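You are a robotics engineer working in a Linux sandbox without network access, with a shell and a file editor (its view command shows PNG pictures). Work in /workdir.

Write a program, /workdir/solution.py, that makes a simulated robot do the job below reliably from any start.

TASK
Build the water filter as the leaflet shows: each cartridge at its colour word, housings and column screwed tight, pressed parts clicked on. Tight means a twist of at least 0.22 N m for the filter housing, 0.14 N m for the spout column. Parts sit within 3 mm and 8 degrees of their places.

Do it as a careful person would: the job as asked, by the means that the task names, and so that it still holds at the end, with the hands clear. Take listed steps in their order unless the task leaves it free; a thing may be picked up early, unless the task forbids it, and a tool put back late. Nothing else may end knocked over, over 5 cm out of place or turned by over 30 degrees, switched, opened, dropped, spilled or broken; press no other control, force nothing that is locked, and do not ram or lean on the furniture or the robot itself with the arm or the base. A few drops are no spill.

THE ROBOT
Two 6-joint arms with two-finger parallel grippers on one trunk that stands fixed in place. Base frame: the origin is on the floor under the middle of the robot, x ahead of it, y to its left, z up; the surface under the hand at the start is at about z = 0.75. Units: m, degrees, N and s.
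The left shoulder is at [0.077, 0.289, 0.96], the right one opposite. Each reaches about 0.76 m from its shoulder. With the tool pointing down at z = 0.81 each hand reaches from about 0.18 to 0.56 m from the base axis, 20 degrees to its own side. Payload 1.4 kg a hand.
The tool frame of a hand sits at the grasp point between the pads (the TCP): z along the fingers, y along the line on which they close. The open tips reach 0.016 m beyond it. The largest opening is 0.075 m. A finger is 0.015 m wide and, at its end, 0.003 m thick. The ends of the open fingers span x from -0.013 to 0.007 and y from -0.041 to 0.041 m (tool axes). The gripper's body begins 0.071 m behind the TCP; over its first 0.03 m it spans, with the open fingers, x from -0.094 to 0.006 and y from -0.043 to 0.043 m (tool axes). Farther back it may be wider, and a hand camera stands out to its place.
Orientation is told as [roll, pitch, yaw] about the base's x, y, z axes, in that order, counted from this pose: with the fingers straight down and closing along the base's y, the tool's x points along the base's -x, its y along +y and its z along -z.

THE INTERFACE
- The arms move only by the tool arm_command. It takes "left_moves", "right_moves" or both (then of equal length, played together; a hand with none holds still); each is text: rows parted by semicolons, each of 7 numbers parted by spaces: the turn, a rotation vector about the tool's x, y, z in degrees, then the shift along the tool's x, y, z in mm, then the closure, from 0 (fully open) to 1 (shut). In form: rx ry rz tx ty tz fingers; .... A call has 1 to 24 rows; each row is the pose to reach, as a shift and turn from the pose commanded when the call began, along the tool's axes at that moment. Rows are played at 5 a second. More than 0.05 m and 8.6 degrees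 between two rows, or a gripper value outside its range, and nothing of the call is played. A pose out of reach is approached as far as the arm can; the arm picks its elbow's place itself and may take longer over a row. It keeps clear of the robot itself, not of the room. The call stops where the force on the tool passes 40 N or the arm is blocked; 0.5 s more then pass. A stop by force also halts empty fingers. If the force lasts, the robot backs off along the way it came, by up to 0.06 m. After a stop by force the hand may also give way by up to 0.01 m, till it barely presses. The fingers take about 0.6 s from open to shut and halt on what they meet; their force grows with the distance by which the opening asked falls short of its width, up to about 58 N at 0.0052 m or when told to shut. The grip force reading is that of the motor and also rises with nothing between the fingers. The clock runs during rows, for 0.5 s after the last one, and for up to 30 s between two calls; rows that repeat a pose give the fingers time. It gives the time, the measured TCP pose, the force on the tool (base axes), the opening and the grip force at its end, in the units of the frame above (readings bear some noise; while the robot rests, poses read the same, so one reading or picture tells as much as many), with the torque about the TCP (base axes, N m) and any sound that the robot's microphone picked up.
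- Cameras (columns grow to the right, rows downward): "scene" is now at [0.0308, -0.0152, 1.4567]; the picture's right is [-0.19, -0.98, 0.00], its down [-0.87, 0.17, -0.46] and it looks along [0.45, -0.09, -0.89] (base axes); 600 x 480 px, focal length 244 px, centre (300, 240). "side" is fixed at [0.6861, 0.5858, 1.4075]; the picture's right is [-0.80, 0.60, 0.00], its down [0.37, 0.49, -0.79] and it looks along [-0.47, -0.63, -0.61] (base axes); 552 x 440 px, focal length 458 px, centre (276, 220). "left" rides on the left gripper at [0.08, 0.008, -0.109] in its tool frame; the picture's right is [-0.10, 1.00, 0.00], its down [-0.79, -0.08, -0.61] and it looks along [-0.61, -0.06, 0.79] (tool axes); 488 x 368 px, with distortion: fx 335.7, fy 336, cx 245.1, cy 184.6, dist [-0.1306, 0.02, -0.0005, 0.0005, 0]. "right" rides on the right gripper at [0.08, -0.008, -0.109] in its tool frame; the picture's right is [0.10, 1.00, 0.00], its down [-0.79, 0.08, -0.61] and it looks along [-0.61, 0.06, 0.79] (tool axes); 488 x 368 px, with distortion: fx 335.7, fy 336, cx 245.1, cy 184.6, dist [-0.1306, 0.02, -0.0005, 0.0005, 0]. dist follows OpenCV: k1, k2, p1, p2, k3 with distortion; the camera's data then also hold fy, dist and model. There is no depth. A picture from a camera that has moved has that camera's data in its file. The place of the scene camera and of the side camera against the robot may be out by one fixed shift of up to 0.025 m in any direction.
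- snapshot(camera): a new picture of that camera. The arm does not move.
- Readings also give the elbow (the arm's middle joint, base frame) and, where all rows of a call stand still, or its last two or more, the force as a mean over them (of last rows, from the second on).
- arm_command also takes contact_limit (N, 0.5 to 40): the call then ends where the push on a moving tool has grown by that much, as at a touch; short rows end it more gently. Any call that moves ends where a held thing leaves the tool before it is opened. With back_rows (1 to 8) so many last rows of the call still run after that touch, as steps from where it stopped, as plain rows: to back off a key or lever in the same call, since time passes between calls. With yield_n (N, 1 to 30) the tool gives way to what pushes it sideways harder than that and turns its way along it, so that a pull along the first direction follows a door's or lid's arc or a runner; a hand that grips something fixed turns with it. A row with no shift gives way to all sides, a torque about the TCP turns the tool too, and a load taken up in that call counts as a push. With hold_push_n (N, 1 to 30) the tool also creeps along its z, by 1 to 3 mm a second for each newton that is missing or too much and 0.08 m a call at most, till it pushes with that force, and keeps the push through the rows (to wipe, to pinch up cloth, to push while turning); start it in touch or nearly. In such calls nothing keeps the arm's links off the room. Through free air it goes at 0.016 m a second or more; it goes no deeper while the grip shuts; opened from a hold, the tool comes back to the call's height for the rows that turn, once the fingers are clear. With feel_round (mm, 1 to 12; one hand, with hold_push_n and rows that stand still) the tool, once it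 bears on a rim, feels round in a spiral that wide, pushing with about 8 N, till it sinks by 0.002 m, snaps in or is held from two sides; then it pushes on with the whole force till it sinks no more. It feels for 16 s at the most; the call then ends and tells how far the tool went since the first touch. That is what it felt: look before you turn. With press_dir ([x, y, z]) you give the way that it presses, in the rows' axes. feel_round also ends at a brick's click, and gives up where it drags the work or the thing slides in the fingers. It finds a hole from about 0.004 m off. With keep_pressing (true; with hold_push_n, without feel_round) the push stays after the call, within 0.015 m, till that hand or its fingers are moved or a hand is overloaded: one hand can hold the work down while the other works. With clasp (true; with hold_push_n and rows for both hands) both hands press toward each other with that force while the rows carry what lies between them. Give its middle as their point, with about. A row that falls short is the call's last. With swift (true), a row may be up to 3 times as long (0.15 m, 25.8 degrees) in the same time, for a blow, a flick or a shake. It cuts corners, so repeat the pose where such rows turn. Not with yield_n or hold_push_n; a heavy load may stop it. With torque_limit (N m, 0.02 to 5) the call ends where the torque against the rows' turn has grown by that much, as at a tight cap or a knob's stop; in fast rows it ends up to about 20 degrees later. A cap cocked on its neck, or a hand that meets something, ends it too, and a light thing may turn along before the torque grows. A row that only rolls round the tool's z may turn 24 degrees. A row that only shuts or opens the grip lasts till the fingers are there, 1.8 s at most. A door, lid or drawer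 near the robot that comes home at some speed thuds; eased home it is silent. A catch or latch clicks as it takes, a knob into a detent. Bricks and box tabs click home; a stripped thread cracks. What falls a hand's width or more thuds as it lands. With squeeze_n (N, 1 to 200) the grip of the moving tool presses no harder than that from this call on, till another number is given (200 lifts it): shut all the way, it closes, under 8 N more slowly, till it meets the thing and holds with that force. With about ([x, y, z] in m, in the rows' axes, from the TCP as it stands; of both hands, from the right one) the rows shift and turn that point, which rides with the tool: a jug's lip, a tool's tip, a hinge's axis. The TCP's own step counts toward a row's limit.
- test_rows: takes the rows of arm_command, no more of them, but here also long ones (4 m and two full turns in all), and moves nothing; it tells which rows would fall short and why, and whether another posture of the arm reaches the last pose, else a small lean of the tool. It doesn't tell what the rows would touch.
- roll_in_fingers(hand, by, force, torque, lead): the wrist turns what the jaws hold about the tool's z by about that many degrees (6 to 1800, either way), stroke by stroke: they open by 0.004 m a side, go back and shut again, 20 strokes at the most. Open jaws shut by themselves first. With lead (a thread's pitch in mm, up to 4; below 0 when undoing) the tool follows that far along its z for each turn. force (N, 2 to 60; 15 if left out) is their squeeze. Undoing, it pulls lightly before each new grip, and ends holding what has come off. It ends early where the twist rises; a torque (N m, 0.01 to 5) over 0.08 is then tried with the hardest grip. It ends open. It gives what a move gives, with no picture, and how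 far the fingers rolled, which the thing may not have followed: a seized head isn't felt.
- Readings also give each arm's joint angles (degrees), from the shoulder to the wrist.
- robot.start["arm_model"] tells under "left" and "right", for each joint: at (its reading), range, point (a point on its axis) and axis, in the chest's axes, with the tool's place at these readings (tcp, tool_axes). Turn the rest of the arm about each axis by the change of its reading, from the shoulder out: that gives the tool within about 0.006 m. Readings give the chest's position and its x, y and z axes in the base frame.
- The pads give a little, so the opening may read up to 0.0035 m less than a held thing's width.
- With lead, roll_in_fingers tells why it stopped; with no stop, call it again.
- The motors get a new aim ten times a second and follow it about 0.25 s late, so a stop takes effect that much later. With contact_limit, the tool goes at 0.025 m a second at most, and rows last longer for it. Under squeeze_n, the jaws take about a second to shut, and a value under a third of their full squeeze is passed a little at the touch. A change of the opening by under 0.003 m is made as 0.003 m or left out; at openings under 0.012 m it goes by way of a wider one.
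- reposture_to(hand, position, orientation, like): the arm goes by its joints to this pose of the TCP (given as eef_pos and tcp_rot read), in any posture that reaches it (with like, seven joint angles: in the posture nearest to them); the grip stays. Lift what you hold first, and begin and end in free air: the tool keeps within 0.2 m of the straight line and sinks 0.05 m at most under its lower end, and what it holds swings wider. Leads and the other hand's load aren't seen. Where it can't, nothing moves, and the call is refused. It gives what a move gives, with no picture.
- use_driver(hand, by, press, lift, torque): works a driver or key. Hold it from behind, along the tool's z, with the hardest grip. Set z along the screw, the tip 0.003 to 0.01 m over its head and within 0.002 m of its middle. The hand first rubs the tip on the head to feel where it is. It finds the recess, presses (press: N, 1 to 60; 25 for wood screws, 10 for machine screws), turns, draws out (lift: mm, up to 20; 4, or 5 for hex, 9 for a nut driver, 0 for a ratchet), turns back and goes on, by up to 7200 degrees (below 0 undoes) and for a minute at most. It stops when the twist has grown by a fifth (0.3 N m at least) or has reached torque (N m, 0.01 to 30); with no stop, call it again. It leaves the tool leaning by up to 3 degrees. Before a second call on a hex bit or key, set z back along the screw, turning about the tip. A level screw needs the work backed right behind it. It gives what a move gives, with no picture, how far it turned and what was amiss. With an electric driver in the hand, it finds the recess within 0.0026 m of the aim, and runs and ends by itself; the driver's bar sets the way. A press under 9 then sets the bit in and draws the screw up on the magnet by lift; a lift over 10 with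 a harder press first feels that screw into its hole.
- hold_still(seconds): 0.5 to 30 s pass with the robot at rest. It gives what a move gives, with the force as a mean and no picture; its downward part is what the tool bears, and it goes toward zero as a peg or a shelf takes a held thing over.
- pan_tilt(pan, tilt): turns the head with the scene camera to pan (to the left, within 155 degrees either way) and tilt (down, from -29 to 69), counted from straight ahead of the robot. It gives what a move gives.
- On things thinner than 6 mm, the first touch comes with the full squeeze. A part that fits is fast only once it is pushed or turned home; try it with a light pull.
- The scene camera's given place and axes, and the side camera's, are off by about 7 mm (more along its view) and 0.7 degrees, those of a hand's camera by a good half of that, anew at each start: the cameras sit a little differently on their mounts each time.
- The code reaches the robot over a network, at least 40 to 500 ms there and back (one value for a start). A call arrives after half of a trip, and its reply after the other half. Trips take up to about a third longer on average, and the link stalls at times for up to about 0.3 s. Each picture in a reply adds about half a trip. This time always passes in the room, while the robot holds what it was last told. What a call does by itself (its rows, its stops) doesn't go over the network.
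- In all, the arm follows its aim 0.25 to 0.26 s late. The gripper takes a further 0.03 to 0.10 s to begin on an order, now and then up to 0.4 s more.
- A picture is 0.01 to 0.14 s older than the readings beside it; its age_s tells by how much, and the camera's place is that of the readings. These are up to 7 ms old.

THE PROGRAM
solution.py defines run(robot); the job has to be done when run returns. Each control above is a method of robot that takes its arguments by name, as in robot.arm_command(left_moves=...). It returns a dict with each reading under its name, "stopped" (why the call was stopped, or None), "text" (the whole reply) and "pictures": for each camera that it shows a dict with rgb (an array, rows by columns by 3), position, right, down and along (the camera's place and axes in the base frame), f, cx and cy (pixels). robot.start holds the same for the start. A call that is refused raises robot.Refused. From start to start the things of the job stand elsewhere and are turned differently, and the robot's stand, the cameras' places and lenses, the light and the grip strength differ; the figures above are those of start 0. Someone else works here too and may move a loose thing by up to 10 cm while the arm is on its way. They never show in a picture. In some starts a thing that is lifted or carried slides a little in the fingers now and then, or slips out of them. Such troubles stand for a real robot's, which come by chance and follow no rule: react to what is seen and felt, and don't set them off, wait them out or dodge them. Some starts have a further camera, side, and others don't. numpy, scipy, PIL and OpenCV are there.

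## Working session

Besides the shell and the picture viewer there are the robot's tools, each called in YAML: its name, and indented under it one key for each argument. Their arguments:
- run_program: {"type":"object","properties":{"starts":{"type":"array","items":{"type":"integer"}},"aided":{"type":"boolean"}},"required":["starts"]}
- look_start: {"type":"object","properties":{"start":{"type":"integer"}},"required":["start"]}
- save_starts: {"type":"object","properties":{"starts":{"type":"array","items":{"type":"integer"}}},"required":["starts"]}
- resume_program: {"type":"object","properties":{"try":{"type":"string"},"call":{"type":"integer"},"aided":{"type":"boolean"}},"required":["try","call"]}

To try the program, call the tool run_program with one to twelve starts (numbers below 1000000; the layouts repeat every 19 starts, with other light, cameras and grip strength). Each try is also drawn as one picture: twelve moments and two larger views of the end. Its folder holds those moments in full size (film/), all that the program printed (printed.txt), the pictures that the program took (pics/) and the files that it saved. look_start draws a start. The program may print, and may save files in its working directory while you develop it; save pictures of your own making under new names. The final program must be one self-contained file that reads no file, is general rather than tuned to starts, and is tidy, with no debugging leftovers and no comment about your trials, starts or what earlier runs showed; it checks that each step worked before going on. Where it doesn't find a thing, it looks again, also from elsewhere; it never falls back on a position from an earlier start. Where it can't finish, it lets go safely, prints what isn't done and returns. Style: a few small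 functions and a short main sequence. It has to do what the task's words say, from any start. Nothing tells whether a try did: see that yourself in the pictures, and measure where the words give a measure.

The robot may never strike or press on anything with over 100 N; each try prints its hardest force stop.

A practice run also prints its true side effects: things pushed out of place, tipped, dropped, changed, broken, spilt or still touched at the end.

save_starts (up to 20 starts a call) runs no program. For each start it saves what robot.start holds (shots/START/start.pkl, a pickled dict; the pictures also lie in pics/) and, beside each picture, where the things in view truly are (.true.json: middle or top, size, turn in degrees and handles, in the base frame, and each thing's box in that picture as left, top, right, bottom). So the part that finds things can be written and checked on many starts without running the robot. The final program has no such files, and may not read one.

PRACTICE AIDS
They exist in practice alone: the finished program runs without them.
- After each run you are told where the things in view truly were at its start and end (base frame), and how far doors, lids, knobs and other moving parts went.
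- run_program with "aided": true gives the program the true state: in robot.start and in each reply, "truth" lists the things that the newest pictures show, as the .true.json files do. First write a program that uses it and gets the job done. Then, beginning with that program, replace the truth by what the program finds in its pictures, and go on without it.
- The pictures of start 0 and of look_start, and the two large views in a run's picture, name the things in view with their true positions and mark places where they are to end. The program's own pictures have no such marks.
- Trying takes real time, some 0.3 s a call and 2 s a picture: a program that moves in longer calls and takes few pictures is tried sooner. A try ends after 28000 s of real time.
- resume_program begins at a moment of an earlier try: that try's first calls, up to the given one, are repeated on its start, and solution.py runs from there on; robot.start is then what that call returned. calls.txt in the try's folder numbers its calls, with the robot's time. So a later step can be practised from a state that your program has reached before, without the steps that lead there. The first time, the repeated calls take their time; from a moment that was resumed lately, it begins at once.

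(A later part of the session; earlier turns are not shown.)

```bash
cd /workdir && cat src/e_*.py src/f_*.py
```

```text
# ---------------------------------------------------------------- one arm

FRICTION = rad([.27, .8, .58, .42, .35, .35])
STIFFNESS = np.array([80, 80, 80, 10, 10, 10])
BACKLASH = rad([.07, 0, 0, 0, 0, 0])
OPEN = 75 * MM


def camera_pose(picture):
    u, _, v = np.linalg.svd(np.c_[picture['right'], picture['down'], picture['along']])
    return frame(u @ v, picture['position'])


class Hand:
    """One arm. It takes and gives true poses, and leads each joint by as much as friction holds it back."""

    def __init__(self, robot, rig, side):
        self.robot, self.rig, self.side, self.root = robot, rig, side, Rig.ROOT[side]
        self.outward, self.way, self.read, self.opening, self.asked = np.sign(self.root[1, 3]), np.zeros(6), None, OPEN, OPEN
        self.trusted, self.aligned, self.brightest, self.heard, self.load, self.grip = True, False, 0, '', None, None
        self.parking = tool((.26, self.outward * .42, 1), 10, self.outward * 20)
        self.note(robot.start)
        self.aim = self.read.copy()
        self.mount = inv(self.root @ forward(self.read)) @ camera_pose(robot.start['pictures'][side])

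    def note(self, reply):
        turned = Rotation.from_euler('xyz', reply[self.side + '_tcp_rot'], degrees=True).as_matrix()
        self.note_pose(frame(turned @ DOWN, reply[self.side + '_eef_pos']))
        self.width, self.heard = reply[self.side + '_width'], self.heard + str(reply.get('heard', ''))

    def note_pose(self, T):
        read = inverse(inv(self.root) @ T)
        if self.read is not None:
            self.way = np.where(abs(read - self.read) > rad(.15), np.sign(read - self.read), self.way)
        self.read, self.q = read, read - BACKLASH * self.way

    def pose(self):
        return self.rig.tool(self.side, self.q)

    def joints(self, T):
        return self.rig.joints(self.side, T)

    def balls(self):
        """Balls in the tool frame that stand for the gripper and what it holds."""
        held = carry(self.load.local, self.load.shape.corners) if self.load else np.zeros((0, 3))
        return np.vstack([gripper_balls(round(max(self.width, self.opening), 2)), np.pad(held, ((0, 0), (0, 1)))])

    def azimuth(self, point):
        return np.degrees(np.arctan2(*(point - self.root[:3, 3])[1::-1]))

    def reaches(self, T):
        return self.allows(self.joints(T))

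    def allows(self, q):
        T = self.root @ forward(q)
        return bool(np.all((q > LOW) & (q < HIGH)) and (T[0, 3] > .38 or clearance(T, gripper_balls(OPEN), TRUNK) > 0))

    def nearest(self, T, inward=0):
        """The pose drawn in toward the shoulder, and farther in or leaning forward where it is out of reach."""
        out = unit((T[:3, 3] - self.root[:3, 3]) * [1, 1, 0])
        for back, lean in sorted(itertools.product(range(-60, 201, 15), range(0, 41, 8)), key=lambda c: abs(c[0]) + 3 * c[1]):
            pose = frame(twist([*np.cross(out, UP) * rad(lean), 0, 0, 0])[:3, :3] @ T[:3, :3], T[:3, 3] - out * (inward + back * MM))
            if self.reaches(pose) and self.joints(pose)[2] > LOW[2] + rad(4):
                return pose

    def send(self, aims, **options):
        """Plays these joint aims as rows."""
        back, rows = inv(forward(self.aim)), []
        for aim in aims:
            x = untwist(back @ forward(aim))
            rows.append(' '.join(f'{v:.3f}' for v in (*np.degrees(x[:3]), *x[3:] / MM, 1 - self.opening / OPEN)))
        reply = self.robot.arm_command(**{self.side + '_moves': '; '.join(rows)}, **options)
        self.note(reply)
        self.aim, self.asked = aims[-1].copy(), self.opening
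        if reply['stopped'] or any('out of reach' in key for key in reply):
            self.aim, self.trusted = self.read.copy(), False
        return reply['stopped']

    def play(self, *aims, rest=1, until='torque grew', **options):
        """Sets the fingers, goes through these joint aims and rests at the last. True if the expected stop ended that."""
        rows = [self.aim]
        for aim in aims:
            rows += in_steps(rows[-1], aim, 3 if options.get('swift') else 1)
        rows = rows[int(self.opening == self.asked):] + rows[-1:] * rest
        for k in range(0, len(rows), 24):
            stopped = self.send(rows[k:k + 24], **options)
            if stopped and until not in stopped:
                raise Mishap(stopped)
            if stopped:
                return True
        return False

    def follow(self, poses, free=True, **options):
        """Moves through these poses. After a free move, the joints' lag shows where the aim really is."""
        start, at, aims, lead = self.q, self.q.copy(), [], self.aim - self.q
        for pose in poses:
            q = np.clip(self.joints(pose), LOW - .02, HIGH + .02)
            going = abs(q - at) > rad(.07)
            lead[going], at[going] = (FRICTION * np.sign(q - at))[going], q[going]
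            aims.append(q + lead)
        stopped = self.play(*aims, **options)
        if free and not stopped:
            slid = (abs(self.q - start) > rad(1)) & (abs(lead) == FRICTION)
            self.aim += slid * (.5 if self.trusted else 1) * (self.q + lead - self.aim)
            self.aim, self.trusted = self.q + np.clip(self.aim - self.q, -1.3 * FRICTION, 1.3 * FRICTION), True
        return stopped

    def path(self, goals, step=35 * MM):
        poses = [self.pose()]
        for goal in goals:
            poses += sweep(self.root, poses[-1], goal, step)
            poses += poses[-1:] * (step > 20 * MM and goal is not goals[-1])
        return poses[1:]

    def go(self, *goals, step=35 * MM, **options):
        return self.follow(self.path(goals, step), **options)

    def holding(self, T):
        """The tool's pose that puts the held thing at the pose T."""
        return T @ inv(self.load.local)

    def push(self, T, force):
        """Pushes the held thing down along the upright through T with this force. Gives its height over T."""
        G = self.holding(raised(T, self.height_over(T)))
        self.play(self.pressing(G, self.load.local, force), rest=3, until='blocked')
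        return self.height_over(T)

    def pressing(self, G, local, force):
        """The joint aim with which the tool at the pose G pushes a thing, held at the pose local, down with this force."""
        q = self.joints(G)
        lead = FRICTION * np.sign(self.joints(raised(G, -force * MM / 10)) - q)
        return q + lead - force * self.motion(q, local)[:, 2] / STIFFNESS

    def peck(self, T, depth):
        """Sets the held thing down through the pose T by the shoulder joint alone, so that friction in the others
        cannot spoil its aim. Gives how far below T it got."""
        shoulder, bias = np.eye(6)[1], np.zeros(3)
        line = self.motion(self.joints(self.holding(T)), self.load.local)[1]
        for allowed in np.linspace(1, 2.2, 8) * MM:
            hover = frame(p=bias + line / line[2] * 4 * MM) @ self.holding(T)
            self.go(raised(hover, 10 * MM), hover, step=6 * MM)
            foot = self.load.pose()[:3, 3] - T[:3, 3]
            miss = foot - line / line[2] * foot[2]
            if norm(miss) < allowed:
                break
            bias = np.clip(bias - .4 * miss, -2.5 * MM, 2.5 * MM)
        if norm(miss) > 4 * MM:
            raise Mishap('the hand is held up on its way')
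        aim = np.where(shoulder, self.q + FRICTION, self.aim)
        self.play(*(aim - shoulder * (foot[2] + depth) / line[2] * k / 4 for k in range(1, 5)))
        say('     peck tries %d miss'%round((allowed/MM-1)/1.2*7+1),miss[:2]*1000,'depth %.1f'%(-self.height_over(T)*1000))
        return -self.height_over(T)

    def height_over(self, T):
        return self.load.pose()[2, 3] - T[2, 3]

    def motion(self, q, local):
        """How the foot of a thing, held at the pose local, moves with each joint."""
        feet = np.array([(self.rig.tool(self.side, q + d) @ local)[:3, 3] for d in np.eye(7, 6) * 1e-6])
        return (feet[:6] - feet[6]) / 1e-6

    def jaws(self, width, rest=1, **options):
        self.opening = min(width, OPEN)
        return self.play(rest=rest, **options)

    def look(self):
        """A new picture. The first ones with open fingers also tell how the camera sits on the hand."""
        picture = self.robot.snapshot(camera=self.side)['pictures'][self.side]
        self.note_pose(camera_pose(picture) @ inv(self.mount))
        if not self.aligned and self.width > OPEN - MM / 2:
            self.brightest = np.maximum(self.brightest, picture['rgb'])
            self.aligned = any(self.rig.see_fingers(self, View({**picture, 'rgb': rgb}, self.rig.camera(self)))
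                               for rgb in (picture['rgb'], self.brightest))
        view = View(picture, self.rig.camera(self))
        view.gripper, view.hand, view.q = view.project(gripper_pieces(self.width), self.pose()), self, self.q
        view.mask()
        return view


class Mishap(Exception):
    """A step did not go as meant, and may be tried again."""


class Unfinished(Exception):
    """The job cannot be finished."""


def in_steps(start, end, stretch):
    """Joint aims from start to end, near enough to each other for one row each."""
    x = untwist(inv(forward(start)) @ forward(end))
    count = int(max(norm(x[:3]) / rad(8), norm(x[3:]) / (46 * MM)) / stretch) + 1
    return [start + (end - start) * k / count for k in range(1, count + 1)]


def sweep(root, start, end, step):
    """Poses from start to end, eased, on a line that bends round the arm's first joint where it is near that."""
    a, b = start[:3, 3] - root[:3, 3], end[:3, 3] - root[:3, 3]
    swings, outs = np.arctan2(*np.transpose([a, b])[1::-1]), norm([a[:2], b[:2]], axis=1)
    Ra, Rb = (turn(2, -swing) @ T[:3, :3] for swing, T in zip(swings, (start, end)))
    roll = inverse(inv(root) @ end)[5] - inverse(inv(root) @ start)[5]
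    lean = Rotation.from_matrix(Ra.T @ Rb @ turn(2, -roll)).as_rotvec()
    count = int(1.25 * max(norm(b - a) / step, (norm(lean) + abs(roll - swings[1] + swings[0])) / rad(7.5))) + 1
    poses = []
    for t in np.arange(1, count + 1) / count:
        t = .5 * t + .5 * t * t * (3 - 2 * t)
        p = a + (b - a) * t
        p[:2] *= max(1, min(np.interp(t, (0, 1), outs), .35) / norm(p[:2]))
        R = turn(2, np.arctan2(p[1], p[0])) @ Ra @ cv2.Rodrigues(lean * t)[0] @ turn(2, roll * t)
        poses.append(frame(R, root[:3, 3] + p))
    return poses

# ---------------------------------------------------------------- the parts' shapes

# Two chroma figures and their tolerance; how red, green and blue change on leaving the colour (0: any way);
# and the brightness, against the bright parts of a picture, at which a pixel surely hasn't and surely has it.
Colour = namedtuple('Colour', 'red green tolerance cue shade', defaults=((0, 0, 0), (-1, 0)))
BLUE = Colour(-.14, -.23, .13, (.9, 0, -.9))
ORANGE = Colour(.3, .14, .11, (-1, 1, 0))
RED = Colour(.5, 0, .2, (-1, 1, 0))
GREEN = Colour(-.27, .19, .16, (1.3, -1.3, 0))
BLACK = Colour(0, -.02, .12, (.58, .58, .58), (.45, .3))
WHITE = Colour(.01, .02, .08, shade=(.27, .4))
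PALE = Colour(0, 0, .08, shade=(.12, .25))
MIRROR = Colour(0, 0, 9)
CLEAR = None


class Shape:
    """Upright drums (bottom, top, radius, colour) and tubes (centre line, radius, colour), in millimetres."""

    def __init__(self, drums=(), tubes=()):
        self.drums = [(low * MM, high * MM, radius * MM, colour) for low, high, radius, colour in drums]
        self.tubes = [(np.array(line) * MM, radius * MM, colour) for line, radius, colour in tubes]
        corners = [circle(UP * z, drum[2], 0, 12)[0] for drum in self.drums for z in drum[:2]]
        corners += [line + way * radius for line, radius, _ in self.tubes for way in (*np.eye(3), *-np.eye(3))]
        self.corners = np.vstack(corners)
        self.height, self.hidden = self.corners[:, 2].max(), -1
        self.keyed = bool(drums and tubes)
        self.core = Shape(drums) if self.keyed else self
        self.radius = norm(self.core.corners[:, :2], axis=1).max()

    def sunk(self, depth):
        """The same shape, of which nothing shows below this height."""
        shape = copy.copy(self)
        shape.hidden = depth
        return shape

    def visible(self, points, eye):
        rays = points[:, None] + unit(eye - points)[:, None] * np.geomspace(MM, .12, 24)[:, None]
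        away, z = np.hypot(rays[..., 0], rays[..., 1]), rays[..., 2]
        hits = [(z > low - 1e-5) & (z < high + 1e-5) & (away < radius - MM / 10) for low, high, radius, _ in self.drums]
        for line, radius, _ in self.tubes * self.keyed:
            ahead = np.linspace(line[:-1], line[1:], 4).reshape(-1, 3) - points[:, None]
            along = (ahead * unit(eye - points)[:, None]).sum(2)
            hits.append((along > 4 * radius) & ((ahead ** 2).sum(2) - along ** 2 < radius ** 2))
        return (points[:, 2] > self.hidden) & ~np.hstack([np.zeros((len(points), 1), bool), *hits]).any(1)

    def blocks(self, T):
        """The room that the shape takes at the pose T."""
        rods = [(UP * low, UP * high, radius) for low, high, radius, _ in self.drums]
        rods += [(line[0], line[-1] * [1, 1, 0] + UP * line[:, 2].max(), radius) for line, radius, _ in self.tubes]
        rods = rods if self.drums else [(UP * self.height, UP * self.height, self.radius)]
        return [block(*carry(T, [a, b]), radius, radius * norm(np.cross(T[:3, :3] @ unit(b - a), UP))) for a, b, radius in rods]

    def outline(self, eye):
        """The edges that show from the point eye."""
        lines, tubes = [], list(self.tubes)
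        for k, (low, high, radius, colour) in enumerate(self.drums):
            if colour is CLEAR:
                continue
            count = 24 if radius > 8 * MM else 12
            points, along, out, cue = circle(UP * high, radius, colour.cue, count)
            covered = k + 1 < len(self.drums) and self.drums[k + 1][2] > radius - MM
            lines.append((points, along, np.tile(UP, (count, 1)), cue) if covered else (points, along, out, cue * (out @ eye < 0)[:, None]))
            if k == 0 or any(colour.cue):
                lines.append(circle(UP * low, radius, colour.cue, count))
            if high - low > 7 * MM:
                count = 3 + int((high - low) / (12 * MM))
                tubes.append((np.linspace(low + 2 * MM, high - 2 * MM, count)[:, None] * UP, radius, colour))
        for line, radius, colour in tubes:
            along, toward = unit(np.gradient(line, axis=0)), eye - line
            toward -= along * (toward * along).sum(1, keepdims=True)
            for side in (-1, 1):
                out = unit(side * np.cross(along, unit(toward)) + toward * radius / (toward ** 2).sum(1, keepdims=True))
                lines.append((line + out * radius, along, out, np.ones((len(line), 3)) * colour.cue))
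        outline = join(lines)
        shown = self.visible(outline[0], eye)
        return tuple(column[shown] for column in outline)

    def skin(self, eye):
        """Points on the faces that show from the point eye, by colour."""
        facing = np.arctan2(eye[1], eye[0]) + np.array([-.6, 0, .6])
        facing = np.c_[np.cos(facing), np.sin(facing), np.zeros(3)]
        patches = [(line + unit(eye - line) * radius, colour) for line, radius, colour in self.tubes]
        for low, high, radius, colour in self.drums:
            wall = [facing * radius + UP * (low + (high - low) * t) for t in (.3, .7)] * int(high - low > 7 * MM)
            patches.append((np.vstack(wall + [circle(UP * (high + MM / 50), radius * .65, 0, 6)[0]]), colour))
        skins = {colour: np.vstack([points for points, other in patches if other == colour]) for _, colour in patches}
        skins = [(points[self.visible(points, eye)], colour) for colour, points in skins.items() if colour not in (CLEAR, MIRROR)]
        return [skin for skin in skins if len(skin[0])]


def arc(x, z, radius, start, end, count):
    return [(x + radius * np.cos(a), 0, z + radius * np.sin(a)) for a in rad(np.linspace(start, end, count))]


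def cartridge(colour):
    return Shape([(0, 94, 19, colour), (94, 100, 19, PALE), (100, 108, 5.7, PALE)])


# How many there are; the levels for the fingertips; the squeeze; how far it goes into what takes it, and how high over
# the deck it then sits; and for a part with a front, the headings that the hand may have against it and how far it
# leans forward on its peg.
Part = namedtuple('Part', 'shape count levels squeeze entry seat turns lean', defaults=(0, (0,), 0))
WALL = 25.8
PARTS = {
    'housing': Part(Shape([(0, 10, 27, BLUE), (10, 115, 26.5, CLEAR), (115, 132.5, 16.8, BLUE)]), 3, (69, 118), 35, 10, 4),
    'orange cartridge': Part(cartridge(ORANGE), 1, (50, 66, 82), 30, 19),
    'black cartridge': Part(cartridge(BLACK), 1, (50, 66, 82), 30, 19),
    'white cartridge': Part(cartridge(WHITE), 1, (50, 66, 82), 30, 19),
    'cap': Part(Shape([(0, 13.2, 11.8, BLUE)]), 3, (4,), 40, 8, 100),
    'knob': Part(Shape([(0, 16.5, 13, GREEN), (16.5, 18.5, 11, GREEN)]), 1, (5, 8), 50, 9.5),
    'limiter': Part(Shape([(0, 19.2, 6.2, RED)]), 1, (10,), 20, 11.2),
    'seal': Part(Shape(tubes=[([(x, z, 2) for x, _, z in arc(0, 0, WALL, 0, 350, 36)], 2.15, BLACK)]), 3, (-1,), 8, 14, 0, (0, 180)),
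    'column': Part(Shape([(0, 55, 15, MIRROR), (55, 60, 9.5, PALE), (60, 73, 5.5, PALE)]), 1, (34, 42), 30, 11.2),
    'elbow': Part(Shape([(0, 34, 14.5, PALE), (34, 37, 12, PALE)],
                        [([(x, 0, 30) for x in (16, 18, 20)], 6.5, PALE), ([(x, 0, 30) for x in (23, 25, 27)], 5, PALE)]),
                  1, (14, 22), 50, 11.2, 0, (180, 170, 190, 160, 200, 150, 210, 0, 15, -15)),
    'strainer': Part(Shape([(0, 19.2, 6.4, PALE)]), 1, (10,), 20, 11.2),
    'spout': Part(Shape([(0, 27, 9.6, MIRROR), (27, 29.5, 7, PALE), (29.5, 62, 4.2, MIRROR)],
                        [(arc(21, 67.5, 21, 180, 90, 5) + [(31, 0, 88.5), (40, 0, 88.5)] + arc(50, 75.5, 13, 90, 0, 4)
                          + [(63, 0, 70), (63, 0, 65)], 4.2, MIRROR)]), 1, (46,), 50, 13, 60, (180, 0), 3.3),
}
```

```bash
cd /workdir && cut -c1-200 src/b_*.py && cat src/c_*.py src/g_*.py
```

```text
# ---------------------------------------------------------------- the base and its print

DECK = 30 * MM
SOCKETS = [np.array([x, 26, 30]) * MM for x in (-82, 0, 82)]
INLET, OUTLET, PIN = (np.array([x, -38, 30]) * MM for x in (-41, 41, 100))
HOLES = [*SOCKETS, INLET, OUTLET]
LABELS = np.array([(-82, -11, 30), (0, -11, 30), (82, -11, 30), (-16, -42, 30), (16, -42, 30)]) * MM
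# "1 WHITE", "2 BLACK", "3 ORANGE", "IN" and "OUT" as one strip of bits, four to the millimetre.
PRINT = (
    'c-pO2JC5T<5UoZ7+YXHF)WJaQBTP7f!1ht*2oow0L<$oq^aTv~DCS@ShdzRPuz^z=8<++Nw%@DfN2Ar+UXL3>0csXs{a#g3<X@b7ik*0oy|_jyaY'
    ';gBd-1Iu#Px0zn{#dqg+R1Y=bR)`gpUwD0l`sN3eyo$#jX73v!yr?4pzlc)G%#n-%<FSc@H}lJ`^D;>K-CMh0pbt7jb~_BSlsL#0X)D<B8+>id)Q'
    'CMbLL^!gyLOn&s9JQHY4F;k>7CP?6ZeJ{0jvPchKSh)^=MV?+Na9EGJBla{3Imhcr-6+@CsM7JXD<>q=4QHp*so#m{ATD^CZSv}t@A$X0WeN|7xf'
    'DPj~7CwAJ3PtqEY7G5cJ&B6gEQo8c_lxOUdNzFGW6gjg0}hYfApY1L0MZAzwfBwbDj@a&KJM{ID)$6Mn^wgLQtkp2w;qaL!Sqf{TLOLC*_H4%tR?'
    'Cb5?a9b2;GgEqvn7(QY23h`hJ9?+jvS+kv+k(ghvS1*3eEKJnGPE$iug9^{gX@loU)RQ#e(ou;=-ASbggDsKY~rI@|@kaswZC@9Cp^OtP`hP<;G|'
    'U_NAJ&p@z&V1NyHSzPzJfagaQub8I5kVxl4LTR#JslM>tuk5>Mj5C@lsrbZZofF#orNI;b^HzH{MrZ}LtG9UWj+x+~nfa3<7eSnUnI;Vprg%i|u0'
    '`s`dCo+>7@4C;oRDe^fR?0aEz1lLgnke(B(Rm>`oQah4qILq#SYI*4+>$b5R5J4Nwd$N&(s<*xPI>25<{(miLG^njrul2hofeMeKQ(NiV>O+sKZ!'
    '%L<u&m_Pe(?j%)5X2sYdoFkm~xZ`nAA8lDcfAj4r>v1C~%UQ>p>j(yRv;xC-VP5Z^RYx0HD+c0#kdO^&;;_^WI6%!uF!@wH(2Jzb#JTx5%t3Do>&'
    'G1Ar5yzH1Diwx>*vs)Rq#hqn`wDTGQl1ZVC9ytiDcP~iTh88!%#J4p{9BrRq~nK3A3em^rLN1IZx_qT**eYcObc+(B?j0Kxx+kE-HBxXV_*ow!u@'
    'vYCiclho`=_IEZcz*xv6p5X+aiVvDYvqrlnQdIWC^%X4%q=NPFfikJmcPFKgFR+jV(nPjXXbbkE_p=QII(HY}n4!IM3n>^U)o&k*$sH)(f2&#;U0'
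    'oy;>s6JD2=9+iqf{QgHEo=_S41Td3cX!?PscQjp*xPhimG<|#|djw!f{=cKk-?QT>8pl=1U7SS4-ybtCZPo5MGX})=(=aEyjM8ytfPUhTaN?J;#x'
    '&27QcM+PtUyT-Bd3!3=+>`<FX&WRI(2w8$TKN*u-d5uMK!gnZ<z2F?P@x%je(**Y44HiB)7>6J@sQ%n)T~a$<<E`Q$D(`nl{kozFJq6?|SWmd7AJ'
    '86$YvQ^SZHau6$V0fx0kk-W=<YFhji9fvfSmf6Coo#i1vo')
WORDS = np.unpackbits(np.frombuffer(zlib.decompress(base64.b85decode(PRINT)), np.uint8))[:597 * 41].reshape(-1, 41).T
WORDS = np.split(cv2.GaussianBlur(-WORDS.astype(np.float32), (0, 0), 2), [161, 322, 483, 532], axis=1)


# ---------------------------------------------------------------- pictures

class View:
    """A hand camera's picture, the pose it was taken from and, for each pixel, how far out nothing is in the way."""

    def __init__(self, picture, pose):
        self.rgb = cv2.GaussianBlur(picture['rgb'].astype(np.float32), (0, 0), .6)
        self.grey = np.log(self.rgb.mean(2) + 15)
        self.focal, self.centre = ([float(picture[key]) for key in keys] for keys in (('f', 'fy'), ('cx', 'cy')))
        self.lens = [float(k) for k in picture['dist'][:2]]
        self.pose, self.maps, self.gripper = pose, {}, []
        self.mask()

    def project(self, points, T=np.eye(4), shifts=None):
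        """Pixels of points that are given in the frame T; with shifts of that frame, a row for each."""
        seen = np.moveaxis(carry(inv(self.pose) @ T, points), -1, 0)
        if shifts is not None:
            seen = np.add(seen[:, None], (shifts @ self.pose[:3, :3]).T[..., None], dtype=np.float32)
        x, y = np.clip(seen[:2] / np.maximum(seen[2], MM), -3, 3)
        r2 = x * x + y * y
        bulge = 1 + r2 * (self.lens[0] + self.lens[1] * r2)
        return np.stack([v * bulge * f + c for v, f, c in zip((x, y), self.focal, self.centre)], -1)

    def range(self, points):
        return np.hypot(points[..., 0] - self.pose[0, 3], points[..., 1] - self.pose[1, 3])

    def mask(self, bodies=()):
        """Takes the gripper and these convex bodies, given by their corners, as all that is in the way."""
        self.free = np.full(self.grey.shape, 9, np.float32)
        covers = [(self.range(corners).min() + 2 * MM, self.project(corners)) for corners in bodies
                  if carry(inv(self.pose), corners)[:, 2].min() > .01]
        for reach, pixels in sorted(covers, key=lambda cover: -cover[0]) + [(0, pixels) for pixels in self.gripper]:
            hull = cv2.convexHull(pixels.round().astype(np.int32))
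            cv2.fillConvexPoly(self.free, hull, float(reach))
            cv2.polylines(self.free, [hull], True, float(reach), 6)

    def sight(self, points, T=np.eye(4), shifts=None):
        """Pixels of these points, and which of them are in sight."""
        pixels = self.project(points, T, shifts)
        away = self.range(carry(T, points)) if shifts is None else self.range(T[:3, 3] + shifts)[:, None]
        return pixels, sample(self.free, pixels, cv2.INTER_NEAREST, cv2.BORDER_CONSTANT) > away

    def normals(self, outline, T):
        """The way out across each point of an outline, in the picture."""
        points, along, outward, _ = outline
        pixels = self.project(points, T)
        normal = unit(self.project(points + along * 1e-4, T) - pixels)[:, ::-1] * [1, -1]
        return normal * np.sign(((self.project(points + outward * 1e-4, T) - pixels) * normal).sum(1, keepdims=True))

    def lettering(self, T, half, step):
        """The fine detail round the origin of T's plane, seen square on, and where that is in sight."""
        u, v = np.meshgrid(*(np.arange(-round(h / step), round(h / step) + 1) * step for h in half))
        pixels, seen = self.sight(np.dstack([u, v, 0 * u]), T)
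        patch = sample(self.grey, pixels)
        return patch - cv2.GaussianBlur(patch, (0, 0), 3 * MM / step), seen

    def edges(self, outline, T, reach):
        """Seeks each point of an outline across its edge. Gives the pixel, the normal there and the contrast."""
        (pixels, seen), normal, cue = self.sight(outline[0], T), self.normals(outline, T), outline[3]
        steps = np.arange(-reach - 1, reach + 1.1, .25)
        profile = sample(self.rgb, pixels[:, None] + steps[:, None] * normal[:, None], cv2.INTER_CUBIC)
        change = (profile[:, 6:] - profile[:, :-6]) / (profile.mean((1, 2), keepdims=True) + 15)
        rise = np.where(cue.any(1)[:, None], (change * cue[:, None]).sum(2), norm(change, axis=2))
        best = (rise * (1 - .3 * (steps[3:-3] / reach) ** 2)).argmax(1)
        rows = np.arange(len(best))
        for _ in range(3):
            best = np.clip(best, 1, rise.shape[1] - 2)
            best += np.stack([rise[rows, best + k] for k in (-1, 0, 1)]).argmax(0) - 1
        found = pixels + steps[best + 3, None] * normal
        inside = (best > 0) & (best < rise.shape[1] - 1)
        return found, normal, np.where(seen, np.maximum(rise[rows, best], 0) * inside, np.nan)


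def sample(image, pixels, mode=cv2.INTER_LINEAR, border=cv2.BORDER_REPLICATE):
    grid = np.asarray(pixels, np.float32).reshape(-1, pixels.shape[-2], 2)
    return cv2.remap(image, grid, None, mode, borderMode=border).reshape(pixels.shape[:-1] + image.shape[2:])


def circle(centre, radius, cue, count=36):
    """Outline of a level circle: points, tangents, outward directions and the change of colour going outward."""
    angle = np.arange(count) * 2 * np.pi / count
    out = np.c_[np.cos(angle), np.sin(angle), 0 * angle]
    return centre + radius * out, out[:, [1, 0, 2]] * [-1, 1, 0], out, np.ones((count, 3)) * cue


def join(outlines):
    return tuple(np.vstack(column) for column in zip(*outlines))


def adjust(view, T, doubt, match, reaches, guess=None):
    """Fits the pose T of a thing to what match() finds of it in the picture, within the covariance doubt.
    Gives the twist that corrects T, its covariance and the last misses in pixels."""
    x, prior = untwist(inv(T) @ (T if guess is None else guess)), inv(doubt)
    for reach in reaches:
        points, pixels, normals, weights = match(T @ twist(x), reach)

        def miss(x):
            return ((view.project(points, T @ twist(x)) - pixels) * normals).sum(1)

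        for scale in np.linspace(max(reach / 2, .5), max(reach / 6, .5), 4):
            misses = miss(x)
            J = np.array([(miss(x + d * 1e-6) - misses) / 1e-6 for d in np.eye(6)])
            weighted = J * weights / (scale ** 2 + misses ** 2)
            left = inv(prior + weighted @ J.T)
            x = x - left @ (prior @ x + weighted @ misses)
    return x, left, miss(x)


def edge_matches(view, outline, T, reach):
    pixels, normals, contrast = view.edges(outline, T, reach)
    good = contrast > .05
    return outline[0][good], pixels[good], normals[good], np.minimum(contrast[good] / .3, 1) * .5


def peak(scores):
    """Height and place, finer than a cell, of the highest score."""
    y, x = np.unravel_index(scores[1:-1, 1:-1].argmax(), np.subtract(scores.shape, 2))
    near = scores[y:y + 3, x:x + 3]
    shift = [(a - c) / min(2 * (a + c - 2 * b), -1e-6) for a, b, c in (near[1], near[:, 1])]
    return near[1, 1], np.array([x + 1, y + 1]) + np.clip(shift, -1, 1)


def read_labels(view, base, reach):
    """The place and the pixel of each word that is read within reach of its place on the base."""
    found = []
    for place, word in zip(LABELS, WORDS):
        rows, columns = word.shape
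        patch, seen = view.lettering(base @ frame(p=place), np.array([columns - 1, rows - 1]) * MM / 8 + reach, MM / 4)
        score, at = peak(cv2.matchTemplate(patch, word, cv2.TM_CCOEFF_NORMED))
        x, y = at.round().astype(int)
        if score > (.65 if reach > 6 * MM else .72) and seen[y:y + rows, x:x + columns][6:-6, 6:-6].mean() > .9:
            shift = (at - np.subtract(patch.shape, (rows, columns))[::-1] / 2) * MM / 4
            found.append((place, view.project(place + [*shift, 0], base)))
    return found


def seek_base(view, headings):
    """Searches a whole picture for the collars and the print of the base. Gives the best score and pose."""
    ray = view.pose[:3, :3] @ unit(np.array([0, -.15, 1]))
    middle = view.pose[:3, 3] + ray * (TABLE + DECK - view.pose[2, 3]) / min(ray[2], -.4)
    grain = np.random.default_rng(0).normal(0, .012, (501, 501)).astype(np.float32)

    def spun(image, degrees):
        return cv2.warpAffine(image, cv2.getRotationMatrix2D((250, 250), degrees, 1), image.shape)

    def likeness(patch, template):
        template = cv2.GaussianBlur(template.astype(np.float32), (0, 0), .8)
        scores = cv2.matchTemplate(patch + grain, template - cv2.GaussianBlur(template, (0, 0), 3), cv2.TM_CCOEFF_NORMED)
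        scores = np.pad(np.maximum(scores - .25, 0), [(n // 2, (n - 1) // 2) for n in template.shape])
        return cv2.GaussianBlur(cv2.dilate(scores, np.ones((9, 9))), (0, 0), 3)

    deck, rims = (np.multiply(*view.lettering(flat(*middle[:2], TABLE + z), (.25, .25), MM)) for z in (DECK, .043))
    radius = norm(np.mgrid[-27:28, -27:28], axis=0)
    socket = likeness(rims, np.interp(radius, (19.5, 20.5, 22.5, 23.5), (0, 1, 1, .5)))
    port = likeness(rims, np.interp(radius[14:-14, 14:-14], (6.5, 7.5, 10, 11), (0, 1, 1, .6)))
    words = [np.pad(cv2.resize(word, None, fx=.25, fy=.25, interpolation=cv2.INTER_AREA), 3) for word in WORDS]
    best = (-1, None)
    for degrees in headings:
        maps = [likeness(spun(deck, degrees), word) * share for word, share in zip(words, (1, 1, 1, .5, .5))]
        maps += [spun(socket, degrees)] * 3 + [spun(port, degrees)] * 2
        total = sum(cv2.warpAffine(m, np.c_[np.eye(2), -place[:2] / MM], m.shape)
                    for m, place in zip(maps, [*LABELS, *HOLES]))
        score, at = peak(total)
        if score > best[0]:
            best = score, flat(*middle[:2], TABLE, rad(degrees)) @ flat(*(at - 250) * MM, 0)
    return best


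# ---------------------------------------------------------------- finding shapes in pictures

def likeness(view, colour):
    """How well each pixel has this colour, from 0 to 1. The dark grey fingers give the white balance."""
    if 'chroma' not in view.maps:
        fingers = np.zeros(view.grey.shape, np.uint8)
        for piece in view.gripper[[1, 4]]:
            cv2.fillConvexPoly(fingers, cv2.convexHull(piece.round().astype(np.int32)), 1)
        grey = view.rgb[(fingers > 0) & (view.grey < np.percentile(view.grey[fingers > 0], 70))].mean(0) + 3
        r, g, b = np.moveaxis(view.rgb * grey.mean() / grey, 2, 0)
        total = r + g + b
        view.maps['chroma'] = (r - g) / (total + 12), (g - b) / (total + 12), total / np.percentile(total, 90)
    if colour not in view.maps:
        red, green, shade = view.maps['chroma']
        like = np.exp(-((red - colour.red) ** 2 + (green - colour.green) ** 2) ** 2 / colour.tolerance ** 4)
        view.maps[colour] = like * np.clip((shade - colour.shade[0]) / (colour.shade[1] - colour.shade[0]), 0, 1)
    return view.maps[colour]


def edge_maps(view):
    """For eight directions, one below the other: how surely an edge across that direction runs by each pixel."""
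    if 'edges' not in view.maps:
        rgb = cv2.GaussianBlur(view.rgb, (0, 0), .7)
        gx, gy = (cv2.Sobel(rgb, -1, *d) / 8 / (rgb.mean(2, keepdims=True) + 15) for d in ((1, 0), (0, 1)))
        across = [norm(gx * np.cos(a) + gy * np.sin(a), axis=2) for a in np.arange(8, dtype=np.float32) * np.pi / 8]
        maps = [np.clip((across[k] - 1.5 * across[k - 4] - .005) / .04, 0, 1) for k in range(8)]
        view.maps['edges'] = cv2.dilate(np.vstack(maps), np.ones((3, 3)))
    return view.maps['edges']


def colour_score(view, shape, T, shifts):
    """For each shift of the pose T, how well the worst of the shape's colours suits the picture."""
    scores = [np.ones(len(shifts))]
    for points, colour in shape.skin(carry(inv(T), view.pose[:3, 3])):
        pixels, seen = view.sight(points, T, shifts)
        scores.append(((sample(likeness(view, colour), pixels) * seen).sum(1) + .3) / (seen.sum(1) + .5))
    return np.min(scores, 0)


def edge_score(view, shape, T, shifts):
    """For each shift of the pose T, how much of the shape's outline is there and how much of it is in sight."""
    outline = shape.outline(carry(inv(T), view.pose[:3, 3]))
    way = (np.arctan2(*view.normals(outline, T).T[::-1]) * 8 / np.pi).round() % 8
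    pixels, seen = view.sight(outline[0], T, shifts)
    pixels[..., 1] += way * len(view.grey)
    return (sample(edge_maps(view), pixels) * seen).sum(1) / (seen.sum(1) + 3), seen.mean(1)


def weight(view, T):
    """How much a view tells of a thing at the pose T."""
    return min(1, (.3 / norm(view.pose[:3, 3] - T[:3, 3])) ** 2)


def grid(cells, step):
    line = (np.arange(cells) - (cells - 1) / 2) * step
    return np.array([(x, y, 0) for x in line for y in line])


def scan(views, shape, T, tiles, cells=30, step=3 * MM):
    """How well the shape suits all the views at each place of a grid of tiles round the pose T: places and scores."""
    shifts = grid(cells, step)
    middles = (np.moveaxis(np.indices((*tiles, 1)), 0, -1)[:, :, 0] - np.subtract((*tiles, 1), 1) / 2) * cells * step
    total, weights = np.zeros((2, tiles[0] * cells, tiles[1] * cells))
    for view in views:
        score, share = np.zeros((2, *total.shape))
        for i, j in np.ndindex(*tiles):
            at, tile = frame(p=middles[i, j]) @ T, np.s_[i * cells:(i + 1) * cells, j * cells:(j + 1) * cells]
            seen = view.sight(UP[None] * shape.height / 2, at, shifts)[1][:, 0] if weight(view, at) > .3 else [0]
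            if np.mean(seen) > .1:
                suits = colour_score(view, shape, at, shifts)
                edges, seen = edge_score(view, shape, at, shifts) if (suits * seen).max() > .3 else (0, seen)
                score[tile], share[tile] = np.reshape([suits * edges, seen ** 2 * weight(view, at)], (2, cells, cells))
        total += cv2.dilate(score, np.ones((3, 3))) * share
        weights += share
    score = cv2.GaussianBlur(total / (weights + .5), (0, 0), .7)
    places = (middles[:, None, :, None] + shifts.reshape(cells, 1, cells, 3)).reshape(*total.shape, 3)
    return T[:3, 3] + places, score - cv2.GaussianBlur(score, (0, 0), 24 * MM / step)


def best_heading(views, shape, T):
    """The pose T, turned so that the shape's nozzle or hook suits the views best."""
    def suits(T):
        found = [(edge_score(view, shape, T, grid(5, 1.5 * MM)), weight(view, T)) for view in views]
        return sum((edges * seen).max() * share for (edges, seen), share in found)

    return max((T @ flat(0, 0, 0, rad(degrees)) for degrees in range(0, 360, 6)), key=suits)


def fit(view, shape, T, doubt, reaches=(8, 4, 2)):
    """Fits a shape to a picture from near the pose T. Gives the pose, how well it suits and how much is in sight."""
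    def outline(T):
        return shape.outline(carry(inv(T), view.pose[:3, 3]))

    T = T @ twist(adjust(view, T, doubt, lambda T, reach: edge_matches(view, outline(T), T, reach), reaches)[0])
    lines = outline(T)
    pixels, normals, contrast = view.edges(lines, T, 3)
    seen = np.isfinite(contrast)
    misses = ((view.project(lines[0], T) - pixels) * normals).sum(1)
    edges = np.minimum(contrast / .12, 1) * np.exp(-(misses / (.8 + .1 / norm(view.pose[:3, 3] - T[:3, 3]))) ** 2)
    return T, edges[seen].sum() / (seen.sum() + 3) * colour_score(view, shape, T, grid(1, 0))[0], seen.mean()
```

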